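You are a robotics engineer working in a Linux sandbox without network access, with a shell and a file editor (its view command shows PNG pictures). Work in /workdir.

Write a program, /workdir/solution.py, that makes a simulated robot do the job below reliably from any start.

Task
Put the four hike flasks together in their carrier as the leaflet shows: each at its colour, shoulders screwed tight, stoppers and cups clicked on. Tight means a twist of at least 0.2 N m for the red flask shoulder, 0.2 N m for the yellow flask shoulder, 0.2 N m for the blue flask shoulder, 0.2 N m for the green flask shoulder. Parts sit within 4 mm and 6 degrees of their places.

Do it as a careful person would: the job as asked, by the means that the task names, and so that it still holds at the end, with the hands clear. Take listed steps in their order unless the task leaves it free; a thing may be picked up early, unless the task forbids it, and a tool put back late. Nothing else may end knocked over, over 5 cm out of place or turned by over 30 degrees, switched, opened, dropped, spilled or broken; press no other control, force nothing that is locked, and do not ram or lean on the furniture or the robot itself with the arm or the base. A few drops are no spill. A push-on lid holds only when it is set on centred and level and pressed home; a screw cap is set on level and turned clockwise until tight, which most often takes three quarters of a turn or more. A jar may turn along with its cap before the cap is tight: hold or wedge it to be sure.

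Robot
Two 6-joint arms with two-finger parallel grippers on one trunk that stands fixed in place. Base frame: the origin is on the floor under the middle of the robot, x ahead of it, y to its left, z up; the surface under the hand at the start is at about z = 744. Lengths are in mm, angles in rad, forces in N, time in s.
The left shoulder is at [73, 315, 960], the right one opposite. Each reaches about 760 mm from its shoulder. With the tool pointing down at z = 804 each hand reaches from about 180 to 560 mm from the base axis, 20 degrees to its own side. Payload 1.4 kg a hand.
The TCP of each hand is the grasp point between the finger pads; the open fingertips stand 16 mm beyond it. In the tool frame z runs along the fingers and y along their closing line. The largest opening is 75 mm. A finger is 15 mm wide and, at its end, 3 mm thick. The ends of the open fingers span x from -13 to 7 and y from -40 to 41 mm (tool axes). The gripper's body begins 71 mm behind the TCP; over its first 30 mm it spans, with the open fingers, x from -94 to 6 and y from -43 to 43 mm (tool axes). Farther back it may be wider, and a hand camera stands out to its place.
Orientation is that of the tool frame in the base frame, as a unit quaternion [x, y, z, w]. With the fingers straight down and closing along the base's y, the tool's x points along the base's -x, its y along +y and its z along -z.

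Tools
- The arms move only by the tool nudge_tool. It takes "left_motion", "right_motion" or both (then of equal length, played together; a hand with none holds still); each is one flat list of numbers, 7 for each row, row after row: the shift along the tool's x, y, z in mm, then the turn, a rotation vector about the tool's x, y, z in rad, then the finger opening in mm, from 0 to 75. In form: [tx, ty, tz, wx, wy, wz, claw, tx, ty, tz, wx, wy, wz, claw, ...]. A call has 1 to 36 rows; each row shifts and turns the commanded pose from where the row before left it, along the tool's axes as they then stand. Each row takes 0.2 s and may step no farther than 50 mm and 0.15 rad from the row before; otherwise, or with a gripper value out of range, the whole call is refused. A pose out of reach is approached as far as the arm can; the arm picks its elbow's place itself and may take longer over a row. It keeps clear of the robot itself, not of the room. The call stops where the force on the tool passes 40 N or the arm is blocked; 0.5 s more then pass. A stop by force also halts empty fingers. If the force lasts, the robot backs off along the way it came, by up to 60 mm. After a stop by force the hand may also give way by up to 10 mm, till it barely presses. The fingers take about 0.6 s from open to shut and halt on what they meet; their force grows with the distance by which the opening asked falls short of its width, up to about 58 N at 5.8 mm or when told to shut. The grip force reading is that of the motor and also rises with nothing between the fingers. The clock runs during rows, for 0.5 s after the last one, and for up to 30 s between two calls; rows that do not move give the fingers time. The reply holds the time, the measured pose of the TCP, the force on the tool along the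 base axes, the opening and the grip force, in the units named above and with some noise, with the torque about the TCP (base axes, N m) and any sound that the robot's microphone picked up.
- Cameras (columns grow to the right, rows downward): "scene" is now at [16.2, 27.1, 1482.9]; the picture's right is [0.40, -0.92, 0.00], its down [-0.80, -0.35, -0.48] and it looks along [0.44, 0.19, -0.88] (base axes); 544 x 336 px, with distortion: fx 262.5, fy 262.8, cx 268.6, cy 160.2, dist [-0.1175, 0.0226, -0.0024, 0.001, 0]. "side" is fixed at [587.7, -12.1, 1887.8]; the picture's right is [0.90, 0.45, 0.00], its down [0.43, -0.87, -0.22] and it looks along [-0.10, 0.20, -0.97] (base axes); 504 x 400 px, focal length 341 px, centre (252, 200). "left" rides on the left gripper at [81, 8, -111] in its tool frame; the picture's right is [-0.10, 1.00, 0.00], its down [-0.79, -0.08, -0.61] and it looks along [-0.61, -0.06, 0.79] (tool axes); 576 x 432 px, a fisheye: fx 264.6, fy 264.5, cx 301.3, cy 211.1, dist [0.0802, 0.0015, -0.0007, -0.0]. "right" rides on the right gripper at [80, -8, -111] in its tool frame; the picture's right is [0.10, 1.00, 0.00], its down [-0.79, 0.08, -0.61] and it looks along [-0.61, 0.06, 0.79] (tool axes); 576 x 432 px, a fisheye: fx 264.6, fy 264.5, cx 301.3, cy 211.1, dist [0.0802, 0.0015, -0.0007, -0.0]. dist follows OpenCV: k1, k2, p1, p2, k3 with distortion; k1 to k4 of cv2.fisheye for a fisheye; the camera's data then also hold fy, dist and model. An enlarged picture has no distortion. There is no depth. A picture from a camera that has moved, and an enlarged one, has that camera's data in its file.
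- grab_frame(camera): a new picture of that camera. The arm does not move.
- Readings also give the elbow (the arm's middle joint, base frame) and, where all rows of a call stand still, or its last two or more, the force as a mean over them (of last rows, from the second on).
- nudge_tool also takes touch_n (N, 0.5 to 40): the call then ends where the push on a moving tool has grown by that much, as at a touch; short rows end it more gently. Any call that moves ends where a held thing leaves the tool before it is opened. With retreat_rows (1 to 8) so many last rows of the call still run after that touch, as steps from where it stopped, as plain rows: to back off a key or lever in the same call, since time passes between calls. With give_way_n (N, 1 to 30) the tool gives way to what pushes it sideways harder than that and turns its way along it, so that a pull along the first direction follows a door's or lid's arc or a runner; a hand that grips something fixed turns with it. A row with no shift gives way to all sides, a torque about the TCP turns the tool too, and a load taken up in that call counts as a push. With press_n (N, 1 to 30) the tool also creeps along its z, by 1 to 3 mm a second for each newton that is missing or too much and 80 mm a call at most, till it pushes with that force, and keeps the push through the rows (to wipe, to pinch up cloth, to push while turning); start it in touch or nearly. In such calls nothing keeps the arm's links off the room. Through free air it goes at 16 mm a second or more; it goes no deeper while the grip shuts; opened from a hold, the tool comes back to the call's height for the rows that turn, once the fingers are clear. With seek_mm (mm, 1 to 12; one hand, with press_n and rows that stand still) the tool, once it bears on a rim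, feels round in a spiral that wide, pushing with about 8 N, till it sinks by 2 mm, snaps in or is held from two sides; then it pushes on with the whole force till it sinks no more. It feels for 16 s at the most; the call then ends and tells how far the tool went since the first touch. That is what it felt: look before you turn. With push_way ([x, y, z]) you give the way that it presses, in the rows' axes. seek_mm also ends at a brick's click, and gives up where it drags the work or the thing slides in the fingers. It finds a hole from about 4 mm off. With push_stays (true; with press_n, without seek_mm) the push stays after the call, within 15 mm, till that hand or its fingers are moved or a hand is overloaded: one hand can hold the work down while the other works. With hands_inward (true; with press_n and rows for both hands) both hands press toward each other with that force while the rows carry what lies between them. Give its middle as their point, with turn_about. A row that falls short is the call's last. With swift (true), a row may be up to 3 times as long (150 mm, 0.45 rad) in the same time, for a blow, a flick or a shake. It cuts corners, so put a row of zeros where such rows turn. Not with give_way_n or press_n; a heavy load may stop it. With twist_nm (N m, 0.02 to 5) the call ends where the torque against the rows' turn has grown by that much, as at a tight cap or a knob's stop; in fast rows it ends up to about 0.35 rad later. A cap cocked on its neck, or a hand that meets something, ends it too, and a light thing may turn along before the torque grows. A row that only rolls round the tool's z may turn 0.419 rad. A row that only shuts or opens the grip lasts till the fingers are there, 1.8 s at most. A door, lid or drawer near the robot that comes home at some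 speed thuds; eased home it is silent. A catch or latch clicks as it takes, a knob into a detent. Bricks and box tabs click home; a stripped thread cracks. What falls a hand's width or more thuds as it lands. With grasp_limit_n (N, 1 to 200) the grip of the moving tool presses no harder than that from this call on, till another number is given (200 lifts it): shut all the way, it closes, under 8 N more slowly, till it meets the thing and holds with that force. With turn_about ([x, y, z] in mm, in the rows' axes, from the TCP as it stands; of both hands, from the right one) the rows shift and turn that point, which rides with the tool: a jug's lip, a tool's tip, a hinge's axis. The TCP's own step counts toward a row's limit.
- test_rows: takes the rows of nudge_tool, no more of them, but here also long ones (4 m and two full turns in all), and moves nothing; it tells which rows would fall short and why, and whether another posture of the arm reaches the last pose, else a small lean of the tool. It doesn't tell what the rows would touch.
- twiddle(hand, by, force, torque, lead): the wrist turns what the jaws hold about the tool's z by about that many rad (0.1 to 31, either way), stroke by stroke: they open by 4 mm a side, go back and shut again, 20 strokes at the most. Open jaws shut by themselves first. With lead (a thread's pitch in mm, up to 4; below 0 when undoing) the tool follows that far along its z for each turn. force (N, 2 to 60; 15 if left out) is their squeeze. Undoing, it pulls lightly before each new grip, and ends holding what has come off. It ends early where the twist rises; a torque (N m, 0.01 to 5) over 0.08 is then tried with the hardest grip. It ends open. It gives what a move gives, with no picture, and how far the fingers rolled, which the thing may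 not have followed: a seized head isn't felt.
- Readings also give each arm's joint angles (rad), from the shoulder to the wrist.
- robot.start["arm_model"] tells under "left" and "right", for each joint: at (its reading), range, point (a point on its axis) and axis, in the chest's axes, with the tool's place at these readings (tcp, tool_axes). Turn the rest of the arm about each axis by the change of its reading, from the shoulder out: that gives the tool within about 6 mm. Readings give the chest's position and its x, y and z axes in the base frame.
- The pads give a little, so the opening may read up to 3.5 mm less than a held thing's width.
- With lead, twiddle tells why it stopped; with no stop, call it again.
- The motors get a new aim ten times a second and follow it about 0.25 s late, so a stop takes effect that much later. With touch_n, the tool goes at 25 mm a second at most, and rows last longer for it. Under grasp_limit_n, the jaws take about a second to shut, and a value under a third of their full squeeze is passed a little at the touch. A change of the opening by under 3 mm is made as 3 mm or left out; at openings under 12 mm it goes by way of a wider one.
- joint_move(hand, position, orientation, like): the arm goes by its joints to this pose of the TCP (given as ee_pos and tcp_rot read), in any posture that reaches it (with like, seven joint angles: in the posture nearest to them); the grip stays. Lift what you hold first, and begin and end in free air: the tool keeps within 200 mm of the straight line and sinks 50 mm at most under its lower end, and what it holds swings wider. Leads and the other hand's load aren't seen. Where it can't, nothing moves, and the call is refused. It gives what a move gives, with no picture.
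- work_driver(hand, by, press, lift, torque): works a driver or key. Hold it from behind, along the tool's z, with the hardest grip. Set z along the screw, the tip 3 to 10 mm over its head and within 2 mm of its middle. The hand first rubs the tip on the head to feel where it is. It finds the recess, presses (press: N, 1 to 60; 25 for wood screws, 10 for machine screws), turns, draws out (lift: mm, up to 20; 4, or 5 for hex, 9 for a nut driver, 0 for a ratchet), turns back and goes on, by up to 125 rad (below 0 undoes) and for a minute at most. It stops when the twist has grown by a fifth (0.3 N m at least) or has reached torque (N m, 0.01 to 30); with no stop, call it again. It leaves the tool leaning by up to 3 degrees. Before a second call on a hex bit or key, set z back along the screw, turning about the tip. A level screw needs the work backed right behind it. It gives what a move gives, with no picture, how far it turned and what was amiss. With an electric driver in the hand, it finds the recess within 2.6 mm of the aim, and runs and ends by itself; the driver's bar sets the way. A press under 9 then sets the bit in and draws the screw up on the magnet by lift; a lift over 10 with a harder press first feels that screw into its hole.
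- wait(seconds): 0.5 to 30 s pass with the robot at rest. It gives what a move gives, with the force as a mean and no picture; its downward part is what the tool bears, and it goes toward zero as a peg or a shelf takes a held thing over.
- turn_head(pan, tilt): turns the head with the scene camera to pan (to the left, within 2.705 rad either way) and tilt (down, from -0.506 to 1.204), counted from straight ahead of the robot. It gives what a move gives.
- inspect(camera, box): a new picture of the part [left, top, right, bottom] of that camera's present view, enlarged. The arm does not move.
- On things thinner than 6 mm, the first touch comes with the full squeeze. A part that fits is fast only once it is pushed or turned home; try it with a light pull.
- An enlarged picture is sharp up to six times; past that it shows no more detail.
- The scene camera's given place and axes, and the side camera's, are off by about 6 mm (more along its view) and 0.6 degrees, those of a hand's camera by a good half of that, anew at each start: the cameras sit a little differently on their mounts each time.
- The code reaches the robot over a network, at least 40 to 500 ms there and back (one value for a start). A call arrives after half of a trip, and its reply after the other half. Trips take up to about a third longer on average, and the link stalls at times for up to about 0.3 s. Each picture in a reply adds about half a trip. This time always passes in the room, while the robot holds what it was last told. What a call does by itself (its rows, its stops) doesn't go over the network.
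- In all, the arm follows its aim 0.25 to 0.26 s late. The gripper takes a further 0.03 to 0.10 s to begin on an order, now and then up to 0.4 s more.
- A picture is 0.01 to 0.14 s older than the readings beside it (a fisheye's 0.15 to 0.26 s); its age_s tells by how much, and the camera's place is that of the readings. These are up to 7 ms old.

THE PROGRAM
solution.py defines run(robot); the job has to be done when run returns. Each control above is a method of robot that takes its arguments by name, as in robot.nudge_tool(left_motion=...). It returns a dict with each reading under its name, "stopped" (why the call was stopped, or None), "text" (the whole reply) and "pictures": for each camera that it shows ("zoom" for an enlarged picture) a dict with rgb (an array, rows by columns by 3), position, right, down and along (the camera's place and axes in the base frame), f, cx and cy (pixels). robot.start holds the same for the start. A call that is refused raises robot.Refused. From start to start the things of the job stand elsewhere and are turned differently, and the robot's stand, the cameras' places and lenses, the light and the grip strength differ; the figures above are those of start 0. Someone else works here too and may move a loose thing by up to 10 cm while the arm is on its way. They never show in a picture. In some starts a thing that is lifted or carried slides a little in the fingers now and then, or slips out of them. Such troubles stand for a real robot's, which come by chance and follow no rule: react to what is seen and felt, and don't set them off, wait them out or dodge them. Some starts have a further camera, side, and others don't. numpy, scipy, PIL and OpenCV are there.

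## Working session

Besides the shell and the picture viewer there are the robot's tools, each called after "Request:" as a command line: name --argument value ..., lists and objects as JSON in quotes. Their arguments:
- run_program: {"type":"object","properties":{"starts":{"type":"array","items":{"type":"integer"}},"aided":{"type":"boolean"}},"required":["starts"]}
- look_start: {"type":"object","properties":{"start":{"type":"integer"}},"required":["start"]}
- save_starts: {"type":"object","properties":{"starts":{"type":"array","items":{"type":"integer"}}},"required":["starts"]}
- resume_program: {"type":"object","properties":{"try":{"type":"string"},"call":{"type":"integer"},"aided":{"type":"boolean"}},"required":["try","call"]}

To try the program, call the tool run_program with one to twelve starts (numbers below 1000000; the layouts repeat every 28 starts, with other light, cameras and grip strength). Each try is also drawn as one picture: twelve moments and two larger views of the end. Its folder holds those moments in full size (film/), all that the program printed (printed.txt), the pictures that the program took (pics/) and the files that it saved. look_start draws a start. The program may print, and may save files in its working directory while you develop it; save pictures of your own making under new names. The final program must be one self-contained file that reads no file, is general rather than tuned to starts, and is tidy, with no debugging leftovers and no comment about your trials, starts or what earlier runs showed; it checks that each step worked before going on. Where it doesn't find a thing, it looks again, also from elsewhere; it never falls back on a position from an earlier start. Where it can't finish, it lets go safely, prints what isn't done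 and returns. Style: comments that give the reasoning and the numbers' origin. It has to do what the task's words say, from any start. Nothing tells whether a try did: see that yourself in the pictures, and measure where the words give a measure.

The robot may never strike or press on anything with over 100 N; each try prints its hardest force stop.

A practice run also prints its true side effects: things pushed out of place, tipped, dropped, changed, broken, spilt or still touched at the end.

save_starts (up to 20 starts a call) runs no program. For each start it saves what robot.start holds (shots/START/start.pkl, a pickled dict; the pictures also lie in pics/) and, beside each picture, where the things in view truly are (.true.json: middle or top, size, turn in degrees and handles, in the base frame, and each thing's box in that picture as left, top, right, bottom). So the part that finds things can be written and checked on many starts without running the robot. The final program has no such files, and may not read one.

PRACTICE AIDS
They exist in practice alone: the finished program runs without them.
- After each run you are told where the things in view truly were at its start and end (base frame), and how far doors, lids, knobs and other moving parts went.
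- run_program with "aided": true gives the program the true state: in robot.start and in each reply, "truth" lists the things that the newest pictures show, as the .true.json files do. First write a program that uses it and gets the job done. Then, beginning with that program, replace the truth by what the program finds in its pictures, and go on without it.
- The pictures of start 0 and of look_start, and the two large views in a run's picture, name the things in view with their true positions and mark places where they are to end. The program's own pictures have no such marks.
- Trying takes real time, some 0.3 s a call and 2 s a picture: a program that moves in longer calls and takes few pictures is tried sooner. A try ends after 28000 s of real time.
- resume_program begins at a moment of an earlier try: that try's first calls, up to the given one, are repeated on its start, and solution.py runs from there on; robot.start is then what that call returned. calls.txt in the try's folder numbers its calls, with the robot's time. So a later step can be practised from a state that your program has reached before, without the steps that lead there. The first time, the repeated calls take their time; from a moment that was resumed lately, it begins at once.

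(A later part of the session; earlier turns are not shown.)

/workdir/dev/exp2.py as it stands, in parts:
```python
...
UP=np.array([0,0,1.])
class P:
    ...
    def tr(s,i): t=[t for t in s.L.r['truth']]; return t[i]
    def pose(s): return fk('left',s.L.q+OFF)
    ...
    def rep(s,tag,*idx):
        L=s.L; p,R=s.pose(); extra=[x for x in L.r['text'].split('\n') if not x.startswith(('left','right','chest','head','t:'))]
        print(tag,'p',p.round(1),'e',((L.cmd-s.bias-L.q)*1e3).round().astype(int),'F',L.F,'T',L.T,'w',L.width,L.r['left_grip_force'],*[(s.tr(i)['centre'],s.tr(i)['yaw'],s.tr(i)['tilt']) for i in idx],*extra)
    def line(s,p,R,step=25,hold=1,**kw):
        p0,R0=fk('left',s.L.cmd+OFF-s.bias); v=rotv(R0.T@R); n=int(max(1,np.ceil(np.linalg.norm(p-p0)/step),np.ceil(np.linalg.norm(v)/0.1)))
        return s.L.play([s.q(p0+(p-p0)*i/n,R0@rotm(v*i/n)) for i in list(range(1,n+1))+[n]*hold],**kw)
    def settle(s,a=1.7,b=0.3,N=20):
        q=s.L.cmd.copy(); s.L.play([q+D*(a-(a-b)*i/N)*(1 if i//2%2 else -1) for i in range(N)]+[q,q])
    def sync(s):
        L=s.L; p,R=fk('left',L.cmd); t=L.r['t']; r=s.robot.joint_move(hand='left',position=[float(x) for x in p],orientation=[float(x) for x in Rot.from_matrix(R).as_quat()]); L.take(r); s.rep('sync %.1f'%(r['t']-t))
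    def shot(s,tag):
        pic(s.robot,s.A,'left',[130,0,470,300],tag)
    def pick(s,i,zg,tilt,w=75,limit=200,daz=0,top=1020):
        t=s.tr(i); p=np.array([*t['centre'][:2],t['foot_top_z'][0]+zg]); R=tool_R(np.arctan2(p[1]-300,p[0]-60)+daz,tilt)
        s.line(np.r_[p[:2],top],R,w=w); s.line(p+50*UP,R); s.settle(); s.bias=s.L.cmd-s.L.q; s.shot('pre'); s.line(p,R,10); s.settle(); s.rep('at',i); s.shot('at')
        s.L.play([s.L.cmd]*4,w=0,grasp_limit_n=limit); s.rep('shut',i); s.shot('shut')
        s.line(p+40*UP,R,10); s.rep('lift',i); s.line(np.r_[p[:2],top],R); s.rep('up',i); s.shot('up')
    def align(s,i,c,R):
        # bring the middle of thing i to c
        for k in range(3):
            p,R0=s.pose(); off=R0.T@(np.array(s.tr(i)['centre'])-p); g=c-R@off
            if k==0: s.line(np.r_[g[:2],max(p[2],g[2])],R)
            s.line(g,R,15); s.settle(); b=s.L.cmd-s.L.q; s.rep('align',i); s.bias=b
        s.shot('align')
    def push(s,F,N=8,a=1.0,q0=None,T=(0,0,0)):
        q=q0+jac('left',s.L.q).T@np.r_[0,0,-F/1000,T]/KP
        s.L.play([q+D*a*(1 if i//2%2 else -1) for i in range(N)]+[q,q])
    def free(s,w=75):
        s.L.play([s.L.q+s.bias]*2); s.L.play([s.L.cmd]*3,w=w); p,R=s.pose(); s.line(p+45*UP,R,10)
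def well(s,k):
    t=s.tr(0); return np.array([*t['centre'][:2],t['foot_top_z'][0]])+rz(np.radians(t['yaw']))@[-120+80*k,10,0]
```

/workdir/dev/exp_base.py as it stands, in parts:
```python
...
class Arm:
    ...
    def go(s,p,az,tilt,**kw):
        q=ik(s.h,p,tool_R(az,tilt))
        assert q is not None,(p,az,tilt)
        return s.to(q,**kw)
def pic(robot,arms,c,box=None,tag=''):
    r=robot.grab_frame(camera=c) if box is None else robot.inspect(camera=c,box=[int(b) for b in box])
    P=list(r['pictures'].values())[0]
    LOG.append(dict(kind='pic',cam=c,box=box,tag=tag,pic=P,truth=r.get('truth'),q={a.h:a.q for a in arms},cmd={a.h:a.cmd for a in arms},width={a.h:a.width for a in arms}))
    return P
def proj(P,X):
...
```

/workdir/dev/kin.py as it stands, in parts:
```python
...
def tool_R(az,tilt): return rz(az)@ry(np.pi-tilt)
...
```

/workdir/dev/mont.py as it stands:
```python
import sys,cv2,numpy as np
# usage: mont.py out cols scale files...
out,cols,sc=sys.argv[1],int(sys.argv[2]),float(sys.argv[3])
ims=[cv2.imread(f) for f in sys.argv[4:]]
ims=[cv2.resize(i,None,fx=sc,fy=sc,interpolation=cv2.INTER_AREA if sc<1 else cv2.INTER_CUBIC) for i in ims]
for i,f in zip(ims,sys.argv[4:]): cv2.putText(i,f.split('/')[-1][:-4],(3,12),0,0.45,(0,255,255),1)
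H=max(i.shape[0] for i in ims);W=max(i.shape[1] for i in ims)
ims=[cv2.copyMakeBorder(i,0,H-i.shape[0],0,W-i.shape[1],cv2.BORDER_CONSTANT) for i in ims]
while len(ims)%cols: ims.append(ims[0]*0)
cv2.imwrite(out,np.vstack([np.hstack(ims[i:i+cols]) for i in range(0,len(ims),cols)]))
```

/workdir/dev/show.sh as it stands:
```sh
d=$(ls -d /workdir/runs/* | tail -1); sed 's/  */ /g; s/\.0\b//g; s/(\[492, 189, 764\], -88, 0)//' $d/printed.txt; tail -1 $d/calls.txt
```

```bash
cd /workdir && cat runs/014_start0/printed.txt | cut -c1-230 | head -18; tail -3 runs/014_start0/calls.txt; cat dev/e5.py dev/e6.py
```

```text
sync 1.0 p [501.9 228.9 889.3] e [0 0 5 0 0 0] F [0.1 0.3 0. ] T [-0.01 -0.01  0.  ] w 58.5 58.2
k0 a0.4 p [502.2 229.1 887.9] e [ 2 39 55 18 16 21] F [ 5.1 -0.5 10.8] T [-0.12 -0.04  0.12] w 58.5 57.7 ([502.0, 228.0, 886.0], 66.0, 1) ([502.0, 229.0, 814.0], 60.0, 1)
k0 a0.8 p [502.1 229.5 887.6] e [ 1 42 49 30  6 17] F [ 3.  -0.3  9.4] T [-0.14 -0.03  0.11] w 58.5 58.2 ([502.0, 228.0, 885.0], 43.0, 0) ([502.0, 229.0, 814.0], 59.0, 0)
k0 a1.2 p [501.  229.2 887.4] e [ 4 57 22 50  4 21] F [-7.1  0.1  6.4] T [-0.08 -0.02  0.11] w 58.5 58.0 ([500.0, 228.0, 885.0], 20.0, 1) ([501.0, 229.0, 814.0], 59.0, 1)
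k0 a1.6 p [501.6 229.3 887.3] e [ 2 57 21 44 -7 34] F [-5.2 -0.6  8.2] T [-0.04  0.06  0.23] w 58.5 57.3 ([501.0, 228.0, 885.0], -2.0, 0) ([501.0, 228.0, 814.0], 57.0, 0)
k1 a0.4 p [502.5 228.1 890.1] e [ 2 52 45 26 19 52] F [ 4.3 -0.8 12.4] T [-0.15  0.    0.47] w 58.5 57.5 ([502.0, 228.0, 885.0], -23.0, 1) ([502.0, 229.0, 814.0], 51.0, 1)
k1 a0.8 p [502.3 228.4 890. ] e [ 0 50 50 28  9 51] F [ 2.5 -0.3 10.6] T [-0.21  0.05  0.38] w 58.5 58.0 ([501.0, 229.0, 885.0], -46.0, 0) ([502.0, 229.0, 814.0], 29.0, 0)
k1 a1.2 p [502.1 228.4 889.7] e [-1 57 35 41 -7 44] F [-7.  -0.4  7.9] T [-0.18  0.03  0.35] w 58.5 57.8 ([501.0, 228.0, 885.0], -69.0, 0) ([501.0, 228.0, 814.0], 6.0, 0)
k1 a1.6 p [501.5 227.9 890.1] e [  2  62  28  36 -12  47] F [-5.9 -0.7  8.4] T [-0.16  0.11  0.35] w 58.5 57.7 ([500.0, 228.0, 885.0], -92.0, 1) ([501.0, 228.0, 814.0], -17.0, 1)
k2 a0.4 p [503.  228.1 890.4] e [ 3 44 60 13 21 51] F [ 3.5 -0.9 12.7] T [-0.14 -0.03  0.38] w 58.5 58.2 ([502.0, 228.0, 885.0], -114.0, 1) ([502.0, 229.0, 814.0], -39.0, 1)
k2 a0.8 p [502.8 228.2 890.2] e [ 1 46 57 22 10 48] F [ 4.6 -0.9 12.1] T [-0.18  0.03  0.4 ] w 58.5 58.2 ([501.0, 228.0, 885.0], -137.0, 1) ([501.0, 229.0, 814.0], -62.0, 1)
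k2 a1.2 p [501.9 227.  890. ] e [ 5 61 30 47  3 57] F [-3.7  0.3  9.2] T [-0.19  0.06  0.38] w 58.5 58.4 ([500.0, 227.0, 885.0], -160.0, 1) ([501.0, 228.0, 814.0], -85.0, 1)
k2 a1.6 p [501.3 227.4 890.2] e [  4  63  25  38 -11  46] F [-6.1 -0.1  6.8] T [-0.14  0.08  0.3 ] w 58.5 58.0 ([500.0, 227.0, 885.0], 177.0, 1) ([500.0, 228.0, 814.0], -108.0, 1)
k3 a0.4 p [504.2 228.6 891.1] e [ 3 43 64 12 27 55] F [ 4.8 -2.  12.4] T [-0.13 -0.01  0.47] w 58.1 57.9 ([502.0, 229.0, 885.0], 156.0, 1) ([502.0, 229.0, 814.0], -127.0, 1)
k3 a0.8 p [503.7 227.9 890.5] e [ 3 50 51 32 13 49] F [ 0.4 -0.3 10.1] T [-0.13  0.06  0.38] w 58.1 57.6 ([502.0, 229.0, 885.0], 133.0, 0) ([502.0, 229.0, 814.0], -150.0, 0)
k3 a1.2 p [502.4 227.2 890.5] e [ 3 66 23 56 -1 50] F [-6.   0.3  8.2] T [-0.2   0.07  0.37] w 58.1 57.4 ([501.0, 228.0, 885.0], 110.0, 0) ([501.0, 228.0, 814.0], -173.0, 0)
k3 a1.6 p [502.1 227.  890.8] e [ 5 65 25 42 -9 51] F [-6.7 -0.4  7.7] T [-0.18  0.06  0.34] w 58.1 57.8 ([500.0, 228.0, 885.0], 87.0, 1) ([501.0, 228.0, 814.0], 164.0, 1)
k4 a0.4 p [500.9 228.6 891.2] e [ 3 47 60  3 23 50] F [ 3.8 -1.3 12.2] T [-0.13 -0.06  0.42] w 58.8 58.1 ([502.0, 229.0, 885.0], 66.0, 0) ([501.0, 230.0, 814.0], 143.0, 0)
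274 604.0 s nudge_tool
275 605.6 s nudge_tool
276 605.8 s inspect
def main(robot):
    s=P(robot); L=s.L
    s.R.go([150,-560,1080],-1.2,0.7)
    s.pick(3,100,0.6)
    W=well(s,1); R=tool_R(np.arctan2(W[1]-300,W[0]-60),0.6); print('well',W)
    s.align(3,W+[0,0,63+48],R)
    p,R=s.pose()
    for d in range(5,50,6):
        s.line(p-d*UP,R,3); s.settle(1.1,0.5,8); s.rep('down %d'%d,3,0)
    q0=L.q+s.bias
    for F in (5,10,20): s.push(F,q0=q0); s.rep('push %d'%F,3,0)
    s.shot('in'); s.free(); s.rep('free',3,0); s.shot('free')
    s.line(np.r_[s.pose()[0][:2],1000],R)
    s.pick(4,135,0.7,w=60)
    c=np.array(s.tr(3)['centre']); R=tool_R(np.arctan2(W[1]-300,W[0]-60),0.7)
    s.align(4,c+[0,0,63+73+8],R)
    p,R=s.pose()
    for d in (5,10,15,20,30,50,80,110,120,126,132):
        s.line(p-d*UP,R,5); s.settle(1.1,0.5,8); s.rep('down %d'%d,4,3,0)
    q0=L.q+s.bias
    for F in (5,10,20): s.push(F,q0=q0); s.rep('push %d'%F,4,3,0)
    s.shot('in'); s.free(60); s.rep('free',4,3,0); s.shot('free')
    s.line(np.r_[s.pose()[0][:2],1000],R,w=75); s.settle()
    s.pick(12,14,0.35)
    R=tool_R(np.arctan2(W[1]-300,W[0]-60)+0.6,0.35); c=np.array(s.tr(3)['centre'])
    s.align(12,c+[0,0,63+20+35],R)
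    p,R=s.pose()
    for d in (10,20,30,35,40,45,50,55):
        s.line(p-d*UP,R,5); s.settle(1.1,0.5,8); s.rep('down %d'%d,12,3,0)
    q0=L.q+s.bias
    for F in (5,10): s.push(F,q0=q0); s.rep('push %d'%F,12,3,0)
    s.shot('in')
def main(robot):
    s=P(robot); L=s.L; W=well(s,1)
    s.sync(); s.settle(); s.rep('settled')
    p0,R0=fk('left',L.cmd)
    for p,az,t in (([277,269,757],-.15,.35),([277,269,757],-.15,.0),([260,269,757],0,.0),([300,269,757],0,.35),([310,269,757],0,.35),([270,100,757],0,.7),([189,532,757],0,0),([250,200,870],0,.7),([250,100,850],0,.7)):
        R=tool_R(az,t); r=robot.test_rows(left_motion=[float(x) for x in list(R0.T@(p-p0))+list(rotv(R0.T@R))+[75]]); print(p+R@[83,8,-120],r['text'][:300],list(r.keys()))
    s.pick(12,18,0.35,daz=1.0,top=960)
    R=tool_R(np.arctan2(W[1]-300,W[0]-60)+0.8,0.35); c=np.array(s.tr(3)['centre'])
    s.align(12,c+[0,0,63+20+35],R)
    p,R=s.pose()
    for d in (10,20,30,35,40,45,50):
        s.line(p-d*UP,R,5); s.settle(1.1,0.5,8); s.rep('down %d'%d,12,3,0)
    q0=L.q+s.bias
    for F in (5,10): s.push(F,q0=q0); s.rep('push %d'%F,12,3,0)
    s.shot('in')
```

```bash
cd /workdir && cat > dev/e8.py <<'EOF'
def main(robot):
    s=P(robot); L=s.L; W=well(s,1)
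    s.sync(); s.free(); s.rep('free',12,3); s.shot('free')
    p,R=s.pose(); s.line(np.r_[p[:2],990],R)
    s.pick(13,34,0.35,w=55,top=990)
    R=tool_R(np.arctan2(W[1]-300,W[0]-60),0.35); c=np.array(s.tr(12)['centre'])
    s.align(13,c+[0,0,20+15+8],R)
    p,R=s.pose()
    for d in (4,8,12,15,18,21,24,27):
        s.line(p-d*UP,R,5); s.settle(1.1,0.5,8); s.rep('down %d'%d,13,12)
    q0=L.q+s.bias
    for F in (5,10,15,20,25,30): s.push(F,q0=q0); s.rep('push %d'%F,13,12)
    s.shot('in'); s.free(55); s.rep('free',13,12); s.shot('free')
    p,R=s.pose(); s.line(np.r_[p[:2],1010],R)
    s.pick(14,36,0.35,w=75,top=1010)
    R=tool_R(np.arctan2(W[1]-300,W[0]-60),0.35); c=np.array(s.tr(12)['centre'])
    s.align(14,c+[0,0,20+12+24+8],R)
    p,R=s.pose()
    for d in (10,20,30,35,40,44,48,52):
        s.line(p-d*UP,R,5); s.settle(1.1,0.5,8); s.rep('down %d'%d,14,12)
    q0=L.q+s.bias
    for F in (5,10,15,20,25,30): s.push(F,q0=q0); s.rep('push %d'%F,14,12)
    s.shot('in'); s.free(75); s.rep('free',14,12); s.shot('free')
EOF
cat dev/kin.py dev/exp_base.py dev/exp2.py dev/e8.py > solution.py
```

```text
(no output)
```

Request:
resume_program --try "014_start0" --call 276 --aided true

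```text
start 0: the program ran to its end; ended at 820 s after 101 calls; force stops 0; side effects: none; picture: runs/015_start0/film.png
truly, at the start (base frame, mm): flask carrier middle [492.0, 189.0, 764.0], turned -88.0 degrees; red flask case middle [518.0, 518.0, 807.0], turned 1.0 degrees; flask liner middle [502.0, -258.0, 817.0], turned 17.0 degrees; yellow flask case middle [533.0, 414.0, 807.0], turned 107.0 degrees; flask liner middle [607.0, 141.0, 817.0], turned 63.0 degrees; blue flask case middle [328.0, 557.0, 807.0], turned -89.0 degrees; flask liner middle [491.0, -172.0, 817.0], turned -16.0 degrees; green flask case middle [625.0, 663.0, 807.0], turned 148.0 degrees; flask liner middle [509.0, -71.0, 817.0], turned -71.0 degrees; red flask shoulder middle [311.0, 469.0, 764.0], turned -5.0 degrees; flask stopper middle [426.0, 406.0, 759.0], turned 69.0 degrees; red flask cup middle [332.0, -217.0, 768.0], turned -93.0 degrees; yellow flask shoulder middle [275.0, 269.0, 764.0], turned 17.0 degrees; flask stopper middle [365.0, 265.0, 759.0], turned -75.0 degrees; yellow flask cup middle [307.0, -98.0, 768.0], turned 30.0 degrees; blue flask shoulder middle [236.0, 580.0, 764.0], turned -11.0 degrees
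truly, at the end (base frame, mm): flask carrier middle [492.0, 189.0, 764.0], turned -88.0 degrees; red flask case middle [518.0, 518.0, 807.0], turned 1.0 degrees; flask liner middle [502.0, -258.0, 817.0], turned 17.0 degrees; yellow flask case middle [502.0, 229.0, 814.0], turned -108.0 degrees; flask liner middle [502.0, 229.0, 829.0], turned -122.0 degrees; blue flask case middle [328.0, 557.0, 807.0], turned -89.0 degrees; flask liner middle [491.0, -172.0, 817.0], turned -16.0 degrees; green flask case middle [625.0, 663.0, 807.0], turned 148.0 degrees; flask liner middle [509.0, -71.0, 817.0], turned -71.0 degrees; red flask shoulder middle [311.0, 469.0, 764.0], turned -5.0 degrees; flask stopper middle [426.0, 406.0, 759.0], turned 69.0 degrees; red flask cup middle [332.0, -217.0, 768.0], turned -93.0 degrees; yellow flask shoulder middle [502.0, 229.0, 885.0], turned 175.0 degrees; flask stopper middle [502.0, 229.0, 904.0], turned -77.0 degrees; yellow flask cup middle [502.0, 229.0, 905.0], turned 78.0 degrees; blue flask shoulder middle [236.0, 580.0, 764.0], turned -11.0 degrees
0.02] w 58.5 57.6 ([501.0, 228.0, 938.0], 78.0, 1) ([501.0, 229.0, 885.0], 175.0, 0)
down 20 p [499.4 229.2 936.8] e [ 1  1 13 -7  1  2] F [ 3.1 -0.7  0.9] T [0.05 0.05 0.  ] w 58.5 57.7 ([501.0, 228.0, 931.0], 78.0, 1) ([501.0, 229.0, 885.0], 175.0, 0)
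down 30 p [498.9 228.4 925.9] e [3 5 3 2 1 2] F [-1.5  0.4 -2.1] T [-0.01  0.   -0.06] w 58.5 57.3 ([501.0, 228.0, 920.0], 78.0, 1) ([501.0, 229.0, 885.0], 175.0, 0)
down 35 p [499.7 228.4 923.6] e [ 2  7 10 -3 -1  2] F [ 4.3 -0.4  1.2] T [ 0.02  0.09 -0.02] w 58.1 57.4 ([502.0, 228.0, 918.0], 78.0, 2) ([501.0, 229.0, 885.0], 175.0, 0)
down 40 p [499.5 228.6 919. ] e [ 2  9  9 -4  2  2] F [-1.1 -0.5 -1. ] T [ 0.   -0.02  0.  ] w 58.1 58.2 ([502.0, 229.0, 913.0], 78.0, 2) ([501.0, 229.0, 885.0], 175.0, 0)
down 44 p [499.3 229.1 915.2] e [ 1 12  5 -1  2  2] F [-3.   0.  -1.4] T [ 0.01 -0.03  0.  ] w 58.1 58.1 ([501.0, 229.0, 910.0], 78.0, 2) ([501.0, 229.0, 885.0], 175.0, 0)
down 48 p [498.7 228.7 912.5] e [ 3 15  6 -5  4  4] F [-2.8  1.4  0.1] T [-0.04  0.01 -0.05] w 58.1 57.7 ([501.0, 229.0, 907.0], 78.0, 2) ([501.0, 229.0, 885.0], 175.0, 0)
down 52 p [498.8 228.7 912.1] e [  2  22  10 -11   2   1] F [0.9 0.2 3.4] T [0.03 0.17 0.01] w 58.1 57.8 ([501.0, 229.0, 907.0], 78.0, 2) ([501.0, 229.0, 885.0], 175.0, 0)
push 5 p [498.  228.7 911.9] e [ 2 25 20 15  6  3] F [ 1.7 -0.5  3.4] T [ 0.04  0.02 -0.01] w 58.1 57.4 ([501.0, 229.0, 907.0], 78.0, 1) ([501.0, 229.0, 885.0], 175.0, 0)
push 10 p [497.7 229.4 910.7] e [ 0 53 32 39  7 -1] F [2.4 0.2 8.5] T [0.09 0.06 0.  ] w 58.1 58.0 ([501.0, 229.0, 906.0], 78.0, 1) ([501.0, 229.0, 885.0], 175.0, 0)
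push 15 p [497.3 228.7 909.7] e [ 2 76 51 56  8  0] F [ 2.1  0.1 13.9] T [0.01 0.   0.  ] w 58.1 57.3 ([501.0, 229.0, 906.0], 78.0, 1) ([501.0, 229.0, 885.0], 175.0, 0)
push 20 p [497.6 229.3 908.3] e [ 1 99 69 74 11 -1] F [-0.6 -0.1 17. ] T [ 0.12 -0.17  0.02] w 58.1 58.5 ([502.0, 229.0, 905.0], 78.0, 0) ([502.0, 229.0, 885.0], 175.0, 0) heard: snap
push 25 p [496.4 229.3 907.1] e [  2 121  89  85  12  -3] F [-0.9 -0.2 21.5] T [ 0.12 -0.22  0.02] w 58.1 57.8 ([502.0, 229.0, 905.0], 78.0, 0) ([502.0, 229.0, 885.0], 175.0, 0)
push 30 p [494.  229.6 902.8] e [  2 143  98  98  15  -3] F [-0.5  0.7 24.3] T [ 0.07 -0.34 -0.03] w 58.1 58.3 ([502.0, 229.0, 905.0], 78.0, 0) ([502.0, 229.0, 885.0], 175.0, 0)
free p [500.5 228.7 948.3] e [ -1 -14  -7  13  -1   0] F [ 0.2 -0.2 -3. ] T [-0.04 -0.09 -0.04] w 75.1 0.1 ([502.0, 229.0, 905.0], 78.0, 0) ([502.0, 229.0, 885.0], 175.0, 0)
```

```bash
cd /workdir && sh dev/show.sh | cut -c1-260
```

```text
sync 1.1 p [501.2 226.9 890.9] e [0 0 5 0 0 0] F [0. 0.3 0. ] T [ 0. 0. -0.01] w 58.8 58.2
free p [500. 227.1 922.1] e [ -1 -18 -24 22 -2 -2] F [ 0.4 0.5 -3.6] T [-0.03 -0.06 0. ] w 74.8 0 ([501, 228, 885], 175, 0) ([501, 228, 814], -108, 0)
at p [365.1 264.9 778.5] e [ 1 2 0 -2 1 0] F [ 0.5 0.8 -1. ] T [-0.05 0.02 0.02] w 54.7 0 ([365, 265, 759], -75, 0)
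shut p [365.1 264.8 778.5] e [ 1 2 0 -1 1 -1] F [0.5 0.4 0. ] T [-0.03 -0.01 0. ] w 30.6 57.9 ([365, 266, 760], -75, 0)
lift p [362.5 265.9 812.5] e [ -2 -15 -7 10 0 -2] F [-1.1 0.8 -4.3] T [-0.04 -0.08 0.01] w 30.6 57.8 ([362, 266, 794], -75, 1)
up p [366.7 265.1 982.5] e [ -2 -11 -18 24 -2 -4] F [-1.4 0.7 -4.2] T [-0.02 -0.07 -0.03] w 30.6 57.5 ([365, 266, 965], -75, 0)
align p [502. 226.9 947.4] e [ 1 10 -9 6 1 0] F [-6.5 0.9 -2.7] T [ 0.02 -0.08 0. ] w 30.6 58 ([500, 227, 927], -78, 0)
align p [504.7 228.2 949.4] e [-2 -6 13 -6 -2 0] F [ 1.4 -0.2 0.3] T [0.01 0.01 0.02] w 30.6 57.8 ([502, 227, 929], -78, 0)
align p [503.1 228.9 946.8] e [ 2 -3 -1 -1 2 -1] F [-5.2 -0.9 -2.8] T [-0.01 -0.1 0.02] w 30.3 56.3 ([501, 228, 927], -78, 1)
down 4 p [502.8 228.6 942.6] e [ 1 -1 1 -2 0 1] F [-1.6 -0.3 -0.4] T [-0.02 0.04 -0.01] w 30.3 55.7 ([500, 228, 923], -77, 1) ([501, 228, 885], 175, 0)
down 8 p [502.9 228.5 939.7] e [ 1 1 2 -3 0 1] F [-0.5 0.1 -1.2] T [ 0.02 -0.01 -0.01] w 30.3 56.4 ([501, 228, 920], -77, 1) ([501, 228, 885], 175, 0)
down 12 p [503.5 229.3 935.3] e [-1 1 1 1 0 1] F [-1.8 -0.2 -1.3] T [ 0.03 -0.01 0.03] w 30.3 56.3 ([501, 228, 916], -77, 0) ([501, 228, 885], 175, 0)
down 15 p [503.2 229.1 933.3] e [ 0 2 2 -3 0 2] F [-2.7 0.6 -1.4] T [ 0. -0.05 0.03] w 30.3 56.1 ([501, 228, 913], -77, 0) ([501, 228, 885], 175, 0)
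down 18 p [502.5 228.9 928.4] e [ 0 3 -6 3 0 0] F [-4. 0.5 -2.1] T [-0.01 -0.06 0.01] w 30.3 56.9 ([500, 228, 908], -77, 1) ([501, 228, 885], 175, 0)
down 21 p [502.9 229.4 925.1] e [-1 3 -8 7 0 1] F [-5. 1.2 -1.2] T [-0.01 -0.09 -0.01] w 30.3 56.7 ([501, 228, 905], -77, 0) ([501, 228, 885], 175, 0)
down 24 p [503.3 229.7 924.9] e [-2 2 4 -5 0 0] F [ 2.3 -0.5 1.1] T [-0.02 0.05 0.05] w 30.3 56.2 ([501, 228, 905], -78, 0) ([501, 228, 885], 175, 0)
down 27 p [504.7 229.2 924.7] e [-2 6 9 -4 -2 0] F [-0.9 -0.5 2.1] T [0.01 0.05 0. ] w 30.3 56.4 ([502, 228, 905], -78, 0) ([501, 228, 885], 175, 0)
push 5 p [502.9 229.4 923.8] e [-1 34 3 26 -1 -1] F [-4.7 0.5 2.6] T [ 0. -0.09 0.06] w 30.3 56.2 ([501, 228, 905], -77, 0) ([501, 229, 885], 175, 0)
push 10 p [502.8 229.1 923.3] e [-1 59 22 44 -2 2] F [-1.5 0.6 8.9] T [0. 0.03 0.01] w 30.3 56.2 ([501, 228, 905], -77, 1) ([501, 229, 885], 175, 0)
push 15 p [502.4 229.9 921.1] e [-2 79 43 57 -1 0] F [-2.9 0.9 11.5] T [ 0.03 -0.1 -0.01] w 30.3 56.4 ([501, 229, 904], -77, 0) ([501, 229, 885], 175, 0) heard: snap
push 20 p [502.2 230.3 920.7] e [ -2 102 65 66 2 2] F [ 0.6 -0.5 18.9] T [ 0.05 -0.07 -0.02] w 30.3 56.5 ([502, 229, 903], -77, 0) ([501, 229, 885], 175, 0)
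push 25 p [500.8 230.4 918.4] e [ -3 122 86 73 0 -3] F [ 1.3 -0.7 22.6] T [ 0.02 -0.1 0. ] w 30.3 56.1 ([502, 229, 903], -77, 0) ([502, 229, 885], 175, 0)
push 30 p [499.7 230.4 915.5] e [ -3 145 97 84 0 -1] F [ 2.4 0.2 26.8] T [ 0.06 -0.12 -0.03] w 30.3 56.4 ([502, 229, 903], -77, 0) ([502, 229, 885], 175, 0)
free p [505.3 230.3 964.6] e [ 2 1 -16 19 3 1] F [-6.2 1.1 -3.2] T [-0.02 -0.07 0.01] w 55.4 0.1 ([502, 228, 904], -77, 0) ([501, 229, 885], 175, 0)
at p [307. -96.9 780.4] e [-1 5 -8 4 2 3] F [-1.1 2.5 -0.5] T [0. 0.03 0.02] w 75.1 0.1 ([307, -98, 768], 30, 0)
shut p [307.1 -96.8 780.4] e [-1 5 -8 5 1 2] F [-1.2 2. 1.2] T [ 0.02 0.02 -0.02] w 58.5 57.7 ([306, -98, 768], 30, 0)
lift p [304.5 -93.3 804.6] e [ -1 -29 -11 12 1 2] F [-1.3 0.5 -3. ] T [-0.05 -0.02 -0.03] w 58.5 57.4 ([304, -94, 792], 30, 2)
up p [ 307.3 -98.9 1019.3] e [ 1 23 -5 12 1 1] F [-5.3 9. -7.2] T [-0.04 -0.06 -0.05] w 58.5 58.1 ([305, -103, 1008], 29, 2)
align p [498.5 234.1 957.1] e [-2 -3 -6 0 0 2] F [-3.9 0. -2.2] T [-0.03 -0.03 0. ] w 58.5 58.7 ([500, 233, 951], 78, 1)
align p [500.1 230.3 955.5] e [-1 -4 7 -5 0 1] F [-1.6 0. -1.2] T [ 0.01 -0.01 -0.02] w 58.5 58.2 ([502, 230, 950], 78, 1)
align p [497.7 229.6 952.6] e [ 0 1 -8 2 0 -1] F [-2.1 0.9 -2.4] T [-0.01 0.02 0.03] w 58.5 58.1 ([500, 229, 947], 78, 1)
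down 10 p [498.9 229.8 944.1] e [-1 -1 7 -2 0 1] F [-0.8 0.3 -0.8] T [ 0.01 -0.01 0.02] w 58.5 57.6 ([501, 228, 938], 78, 1) ([501, 229, 885], 175, 0)
down 20 p [499.4 229.2 936.8] e [ 1 1 13 -7 1 2] F [ 3.1 -0.7 0.9] T [0.05 0.05 0. ] w 58.5 57.7 ([501, 228, 931], 78, 1) ([501, 229, 885], 175, 0)
down 30 p [498.9 228.4 925.9] e [3 5 3 2 1 2] F [-1.5 0.4 -2.1] T [-0.01 0. -0.06] w 58.5 57.3 ([501, 228, 920], 78, 1) ([501, 229, 885], 175, 0)
down 35 p [499.7 228.4 923.6] e [ 2 7 10 -3 -1 2] F [ 4.3 -0.4 1.2] T [ 0.02 0.09 -0.02] w 58.1 57.4 ([502, 228, 918], 78, 2) ([501, 229, 885], 175, 0)
down 40 p [499.5 228.6 919. ] e [ 2 9 9 -4 2 2] F [-1.1 -0.5 -1. ] T [ 0. -0.02 0. ] w 58.1 58.2 ([502, 229, 913], 78, 2) ([501, 229, 885], 175, 0)
down 44 p [499.3 229.1 915.2] e [ 1 12 5 -1 2 2] F [-3. 0. -1.4] T [ 0.01 -0.03 0. ] w 58.1 58.1 ([501, 229, 910], 78, 2) ([501, 229, 885], 175, 0)
down 48 p [498.7 228.7 912.5] e [ 3 15 6 -5 4 4] F [-2.8 1.4 0.1] T [-0.04 0.01 -0.05] w 58.1 57.7 ([501, 229, 907], 78, 2) ([501, 229, 885], 175, 0)
down 52 p [498.8 228.7 912.1] e [ 2 22 10 -11 2 1] F [0.9 0.2 3.4] T [0.03 0.17 0.01] w 58.1 57.8 ([501, 229, 907], 78, 2) ([501, 229, 885], 175, 0)
push 5 p [498. 228.7 911.9] e [ 2 25 20 15 6 3] F [ 1.7 -0.5 3.4] T [ 0.04 0.02 -0.01] w 58.1 57.4 ([501, 229, 907], 78, 1) ([501, 229, 885], 175, 0)
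push 10 p [497.7 229.4 910.7] e [ 0 53 32 39 7 -1] F [2.4 0.2 8.5] T [0.09 0.06 0. ] w 58.1 58 ([501, 229, 906], 78, 1) ([501, 229, 885], 175, 0)
push 15 p [497.3 228.7 909.7] e [ 2 76 51 56 8 0] F [ 2.1 0.1 13.9] T [0.01 0. 0. ] w 58.1 57.3 ([501, 229, 906], 78, 1) ([501, 229, 885], 175, 0)
push 20 p [497.6 229.3 908.3] e [ 1 99 69 74 11 -1] F [-0.6 -0.1 17. ] T [ 0.12 -0.17 0.02] w 58.1 58.5 ([502, 229, 905], 78, 0) ([502, 229, 885], 175, 0) heard: snap
push 25 p [496.4 229.3 907.1] e [ 2 121 89 85 12 -3] F [-0.9 -0.2 21.5] T [ 0.12 -0.22 0.02] w 58.1 57.8 ([502, 229, 905], 78, 0) ([502, 229, 885], 175, 0)
push 30 p [494. 229.6 902.8] e [ 2 143 98 98 15 -3] F [-0.5 0.7 24.3] T [ 0.07 -0.34 -0.03] w 58.1 58.3 ([502, 229, 905], 78, 0) ([502, 229, 885], 175, 0)
free p [500.5 228.7 948.3] e [ -1 -14 -7 13 -1 0] F [ 0.2 -0.2 -3. ] T [-0.04 -0.09 -0.04] w 75.1 0.1 ([502, 229, 905], 78, 0) ([502, 229, 885], 175, 0)
377 819.5 s inspect
```

```bash
cd /workdir && ls runs/015_start0/pics | grep png && python dev/mont.py pics/m.png 5 0.6 $(ls runs/015_start0/pics/*zoom*.png | tail -15)
```

```text
330_zoom.png
335_zoom.png
340_zoom.png
344_zoom.png
346_zoom.png
349_zoom.png
357_zoom.png
382_zoom.png
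386_zoom.png
391_zoom.png
394_zoom.png
396_zoom.png
400_zoom.png
408_zoom.png
432_zoom.png
436_zoom.png
```

View /workdir/pics/m.png

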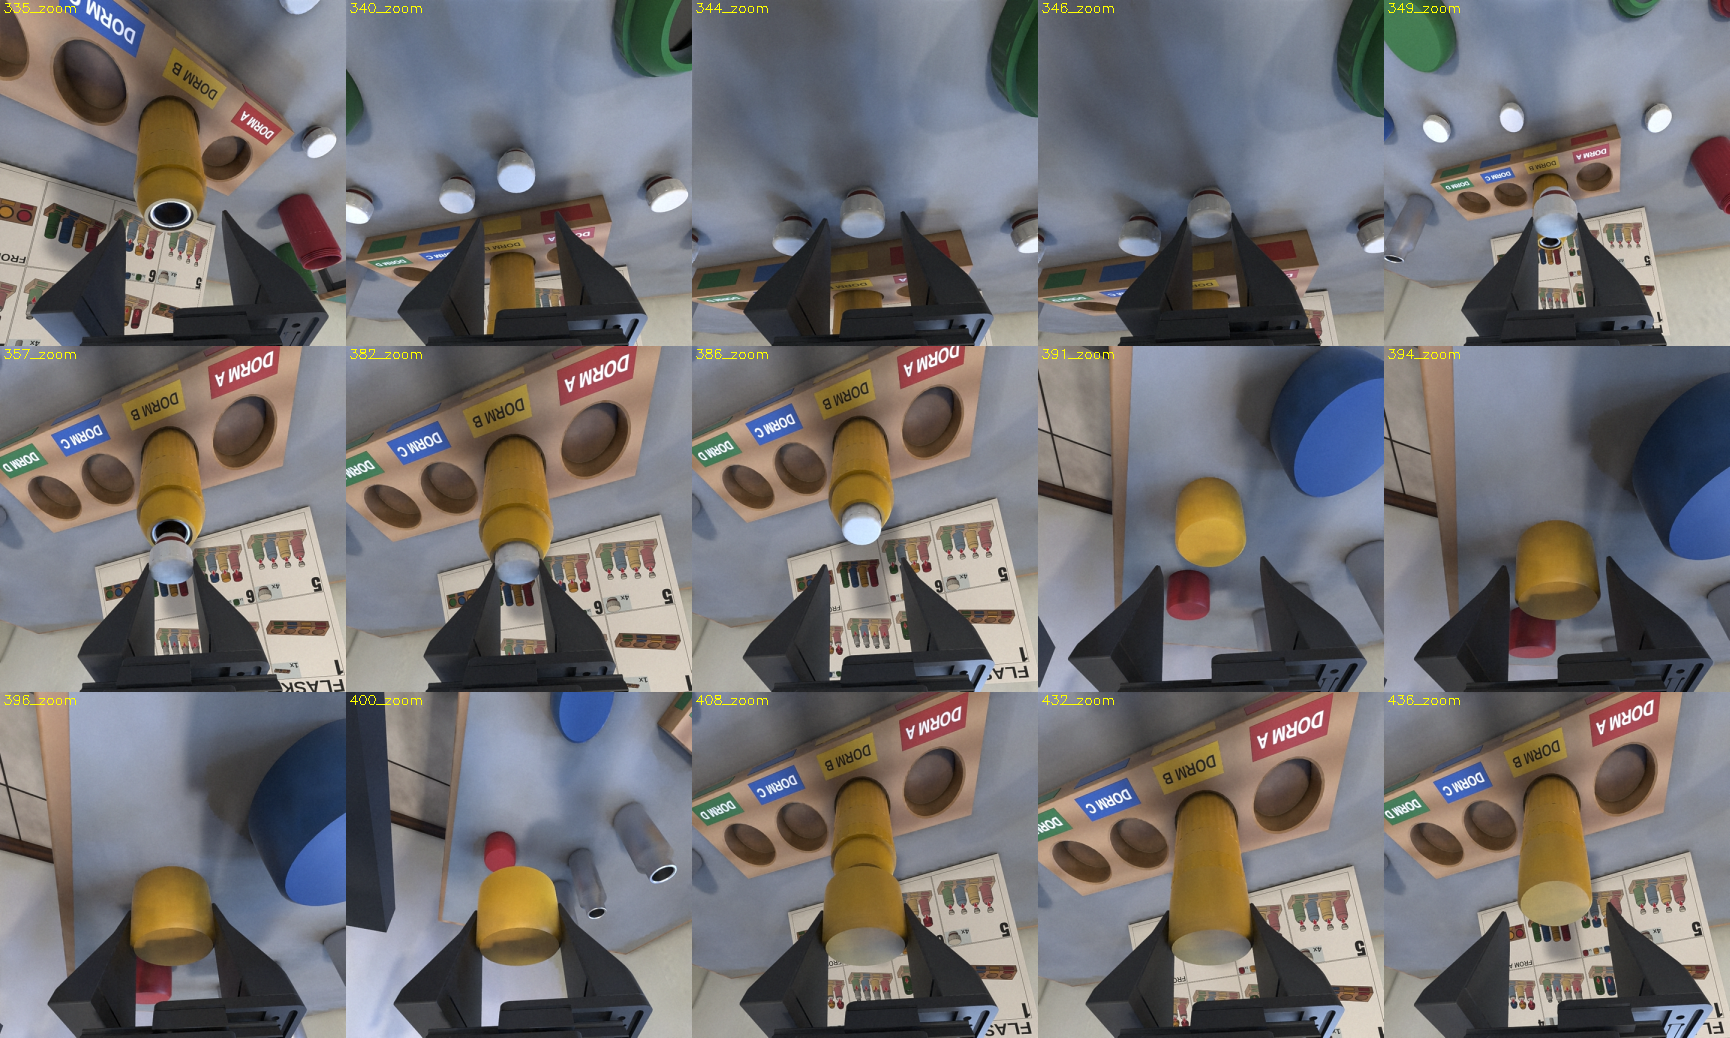

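```bash
cd /workdir && cat dev/e3.py; cat dev/a4.py dev/a5.py; ls runs/007_start0/pics | grep png | wc -l; python dev/mont.py pics/m.png 6 0.45 $(ls runs/007_start0/pics/*zoom*.png | head -18)
```

```text
def main(robot):
    L,R=Arm(robot,'left'),Arm(robot,'right'); A=[L,R]
    T=robot.start['truth']; z0=T[0]['foot_top_z'][0]
    def shoot(a,idx):
        S=pic(robot,A,a.h,tag='wide')
        for i in idx:
            t=T[i]; u,v=proj(S,t['centre']); w=max(t['size'])*0.6*264/np.linalg.norm(t['centre']-S['position'])+18
            pic(robot,A,a.h,[max(0,u-w),max(0,v-w),min(575,u+w),min(431,v+w)],t['name'])
    R.go([250,-60,980],0.5,0.8)
    R.go([250,-140,980],0.3,0.8)
    R.go([260,-150,850],0.3,0.8,hold=4); shoot(R,[11,14,6,8])
    R.go([250,-140,1000],0.3,0.8)
    R.go([150,-560,1080],-1.2,0.7)
    L.go([250,440,980],0.3,0.7)
    L.go([240,440,840],0.3,0.7,hold=4); shoot(L,[9,10,5,1,3])
    L.go([240,440,960],0.3,0.7)
    L.go([400,350,960],0.3,0.7)
    L.go([400,350,840],0.3,0.7,hold=4); shoot(L,[10,3,1])
    L.go([400,350,1000],0.3,0.7)
exec(open('dev/kin.py').read()); exec(open('dev/vis0.py').read())
OUT={}
for s in (0,3,7):
    LOG=pickle.load(open(f'runs/004_start{s}/log.pkl','rb')); items=true_items([l for l in LOG if l['kind']=='pic'][0]['truth']); OUT[s]=[]
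    ims=[]
    for l in [l for l in LOG if l['kind']=='pic' and l['tag']=='cal']:
        t0=time.time(); v=View(l['pic']); c=v.T[:3,3]
        X,Tn,K,I=outline(v,items); best=None
        for roll in (-.06,-.03,0,.03,.06):
            M=twist(np.r_[0,0,0,roll*v.T[:3,2]],c); uv,n=normals(v,apply(M,X),Tn); ok=v.inside(uv,-30)
            d,sc=shift_search(v,uv[ok],n[ok],25)
            if best is None or sc>best[0]: best=(sc,d,roll)
        sc,d,roll=best
        x=np.r_[0,0,0,v.T[:3,:3]@[-d[1]/290,d[0]/290,roll]]
        F=fit(v,items,c,[15,15,15,.1,.1,.1],x)
        Tt=inv(F['M'])@v.T; e=untwist(inv(F['M']),c)
        if s==0: print(s,'%.2f'%F['score'],len(F['r']),e[:3],np.degrees(e[3:]),'%.1fs'%(time.time()-t0))
        OUT[s].append(dict(q=l['q']['left'],cmd=l['cmd']['left'],Tread=v.T,Ttrue=Tt,score=F['score'],H=F['H']))
        ims.append(draw(v,[F],1.5))
    if s==0: cv2.imwrite('pics/m.png',np.hstack([ims[1],ims[5]]))
pickle.dump(OUT,open('dev/cal.pkl','wb'))
exec(open('dev/kin.py').read()); exec(open('dev/vis0.py').read())
OUT=pickle.load(open('dev/cal.pkl','rb'))
for s,D in OUT.items():
    D=[d for d in D if d['score']>0.55]; print('start',s,len(D))
    def design(d,terms):
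        q=d['q']; p,R,P,A=fk('left',q,True); c=d['Tread'][:3,3]
        Jc=np.vstack([np.cross(A,c-P).T,A.T]); cols=[Jc,np.block([[R,0*R],[0*R,R]])]; pri=[.03]*6+[3]*3+[.006]*3
        g=(np.cross(p-R@[44,0,100]-P,[0,0,-1])*A).sum(1)/100
        if 'g' in terms: cols.append(Jc*g); pri+=[.03]*6
        if 'q' in terms: cols.append(Jc*(q-[0,0.5,1.2,1,0,0])); pri+=[.03]*6
        if 'b' in terms: cols.append(Jc*np.sign(d['cmd']-q)); pri+=[.02]*6
        if 's' in terms: cols.append(Jc*np.sign(np.round(g,2))); pri+=[.02]*6
        if '2' in terms: cols.append(Jc*(q-[0,0.5,1.2,1,0,0])**2); pri+=[.03]*6
        return np.hstack(cols),np.array(pri),untwist(d['Ttrue']@inv(d['Tread']),c)
    for terms in ['','g','q','b','s','qb','gb','qb2','gqbs']:
        W=1/np.array([.7]*3+[.002]*3); L=[design(d,terms) for d in D]
        A=np.vstack([a*W[:,None] for a,_,_ in L]+[np.diag(1/L[0][1])]); b=np.concatenate([e*W for _,_,e in L]+[0*L[0][1]])
        x=np.linalg.lstsq(A,b)[0]; r=np.array([e-a@x for a,_,e in L])
        print('%5s'%terms,r[:,:3].std(0),np.degrees(r[:,3:].std(0)),(x[:6]*1e3).round(),(x[12:]*1e3).round())
19
```

View /workdir/pics/m.png

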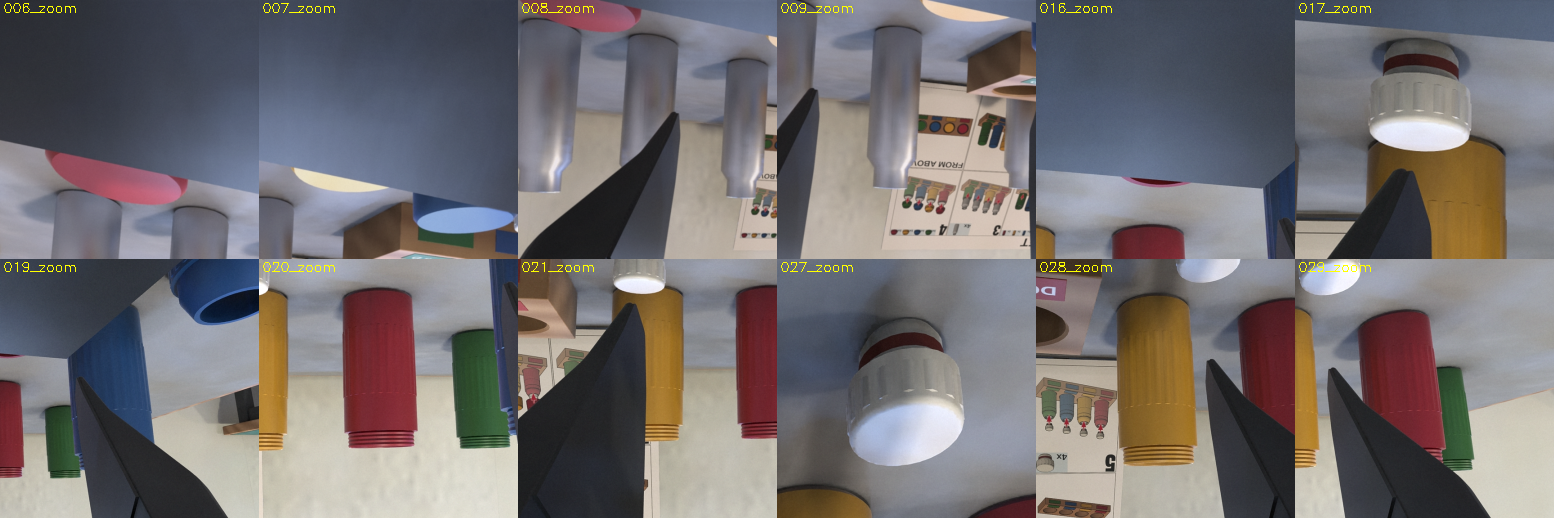

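```bash
cd /workdir && cat > dev/e9.py <<'EOF'
def main(robot):
    s=P(robot); L=s.L
    s.R.go([300,-150,1050],0.5,0.8)
    s.R.go([440,-60,1080],0.9,1.4,hold=3)
    S=pic(robot,s.A,'right',tag='wide'); c=np.array(S['position']); print('cam',c)
    for i,zg,daz in ((12,34,1.0),(14,45,0),(13,36,0),(3,110,0),(4,146,0)):
        tilt=0.35 if i>4 else 0.7
        s.pick(i,zg,tilt,daz=daz,top=1000 if i!=14 else 900)
        p0,R0=s.pose(); t=s.tr(i); off=np.array(t['centre'])-p0; size=max(t['size'])
        R=tool_R(-0.3,tilt); g=c+[40,(200 if i>4 else 260),0]
        s.line(g-off+[0,60,0],R)
        for dz in (0,100,-100) if i>4 else (0,):
            s.line(g-off+dz*UP,R); s.settle(N=10); t=s.tr(i); s.rep('show',i)
            u,v=proj(S,t['centre']); w=size*0.62*264/np.linalg.norm(t['centre']-c)+22
            pic(robot,s.A,'right',[max(0,u-w),max(0,v-w),min(575,u+w),min(431,v+w)],'P'+t['name'])
        s.line(g-off+[0,60,0],R); s.line(p0,R0); s.line(np.r_[p0[:2],744+zg+20],R0); s.line(np.r_[p0[:2],744+zg-2],R0,5); s.settle(); s.free(); s.line(p0,R0)
EOF
cat dev/kin.py dev/exp_base.py dev/exp2.py dev/e9.py > solution.py
```

```text
(no output)
```

Request:
run_program --starts '[0]' --aided true

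```text
start 0: the program crashed; ended at 40 s after 19 calls; force stops 0; side effects: flask shoulder yellow is still touched; picture: runs/016_start0/film.png
truly, at the start (base frame, mm): flask carrier middle [492.0, 189.0, 764.0], turned -88.0 degrees; red flask case middle [518.0, 518.0, 807.0], turned 1.0 degrees; flask liner middle [502.0, -258.0, 817.0], turned 17.0 degrees; yellow flask case middle [533.0, 414.0, 807.0], turned 107.0 degrees; flask liner middle [607.0, 141.0, 817.0], turned 63.0 degrees; blue flask case middle [328.0, 557.0, 807.0], turned -89.0 degrees; flask liner middle [491.0, -172.0, 817.0], turned -16.0 degrees; green flask case middle [625.0, 663.0, 807.0], turned 148.0 degrees; flask liner middle [509.0, -71.0, 817.0], turned -71.0 degrees; red flask shoulder middle [311.0, 469.0, 764.0], turned -5.0 degrees; flask stopper middle [426.0, 406.0, 759.0], turned 69.0 degrees; red flask cup middle [332.0, -217.0, 768.0], turned -93.0 degrees; yellow flask shoulder middle [275.0, 269.0, 764.0], turned 17.0 degrees; flask stopper middle [365.0, 265.0, 759.0], turned -75.0 degrees; yellow flask cup middle [307.0, -98.0, 768.0], turned 30.0 degrees; blue flask shoulder middle [236.0, 580.0, 764.0], turned -11.0 degrees
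truly, at the end (base frame, mm): flask carrier middle [492.0, 189.0, 764.0], turned -88.0 degrees; red flask case middle [518.0, 518.0, 807.0], turned 1.0 degrees; flask liner middle [502.0, -258.0, 817.0], turned 17.0 degrees; yellow flask case middle [533.0, 414.0, 807.0], turned 107.0 degrees; flask liner middle [607.0, 141.0, 817.0], turned 63.0 degrees; blue flask case middle [328.0, 557.0, 807.0], turned -89.0 degrees; flask liner middle [491.0, -172.0, 817.0], turned -16.0 degrees; green flask case middle [625.0, 663.0, 807.0], turned 148.0 degrees; flask liner middle [509.0, -71.0, 817.0], turned -71.0 degrees; red flask shoulder middle [311.0, 469.0, 764.0], turned -5.0 degrees; flask stopper middle [426.0, 406.0, 759.0], turned 69.0 degrees; red flask cup middle [332.0, -217.0, 768.0], turned -93.0 degrees; yellow flask shoulder middle [401.0, 39.0, 1024.0], turned -49.0 degrees; flask stopper middle [365.0, 265.0, 759.0], turned -75.0 degrees; yellow flask cup middle [307.0, -98.0, 768.0], turned 30.0 degrees; blue flask shoulder middle [236.0, 580.0, 764.0], turned -11.0 degrees
cam [ 367.3 -159.1 1029.3]
at p [273.3 268.4 777.6] e [ 3  1 -3 -1 -2 -1] F [-1.9  0.7  0.2] T [ 0.   -0.02  0.01] w 75.1 0.0 ([275.0, 269.0, 764.0], 17.0, 0)
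shut p [273.3 268.4 777.6] e [ 5  1 -4 -1  1  1] F [-1.6  0.6 -0.4] T [-0.06  0.03  0.02] w 51.3 58.1 ([276.0, 269.0, 765.0], 17.0, 0)
lift p [270.6 268.4 810.8] e [  6 -20 -18  24  -1  -1] F [-0.2  1.1 -3.7] T [-0.08 -0.07 -0.04] w 51.3 57.9 ([272.0, 269.0, 798.0], 17.0, 1)
up p [273.8 268.1 996.4] e [  4   2 -16  10  -2  -4] F [-1.   2.  -2.9] T [-0.06 -0.07 -0.06] w 51.3 57.7 ([273.0, 268.0, 985.0], 17.0, 0)
show p [ 404.6   41.8 1041.5] e [  4  17 -24   6   1   2] F [-4.3  3.9 -3.8] T [-0.02 -0.01  0.01] w 51.3 57.8 ([401.0, 39.0, 1024.0], -49.0, 1)
Traceback (most recent call last):
  File "solution.py", line 79, in run
    try: main(robot)
         ~~~~^^^^^^^
  File "solution.py", line 137, in main
    s.line(g-off+dz*UP,R); s.settle(N=10); t=s.tr(i); s.rep('show',i)
    ~~~~~~^^^^^^^^^^^^^^^
  File "solution.py", line 99, in line
    return s.L.play([s.q(p0+(p-p0)*i/n,R0@rotm(v*i/n)) for i in list(range(1,n+1))+[n]*hold],**kw)
                     ~~~^^^^^^^^^^^^^^^^^^^^^^^^^^^^^^
  File "solution.py", line 93, in q
    q=ik('left',p,R); assert q is not None,(p,R); return q-OFF+s.bias
                             ^^^^^^^^^^^^^
AssertionError: (array([ 408.09,   41.03, 1065.71]), array([[-0.9 ,  0.3 ,  0.33],
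       [ 0.28,  0.96, -0.1 ],
       [-0.34,  0.  , -0.94]]))
```

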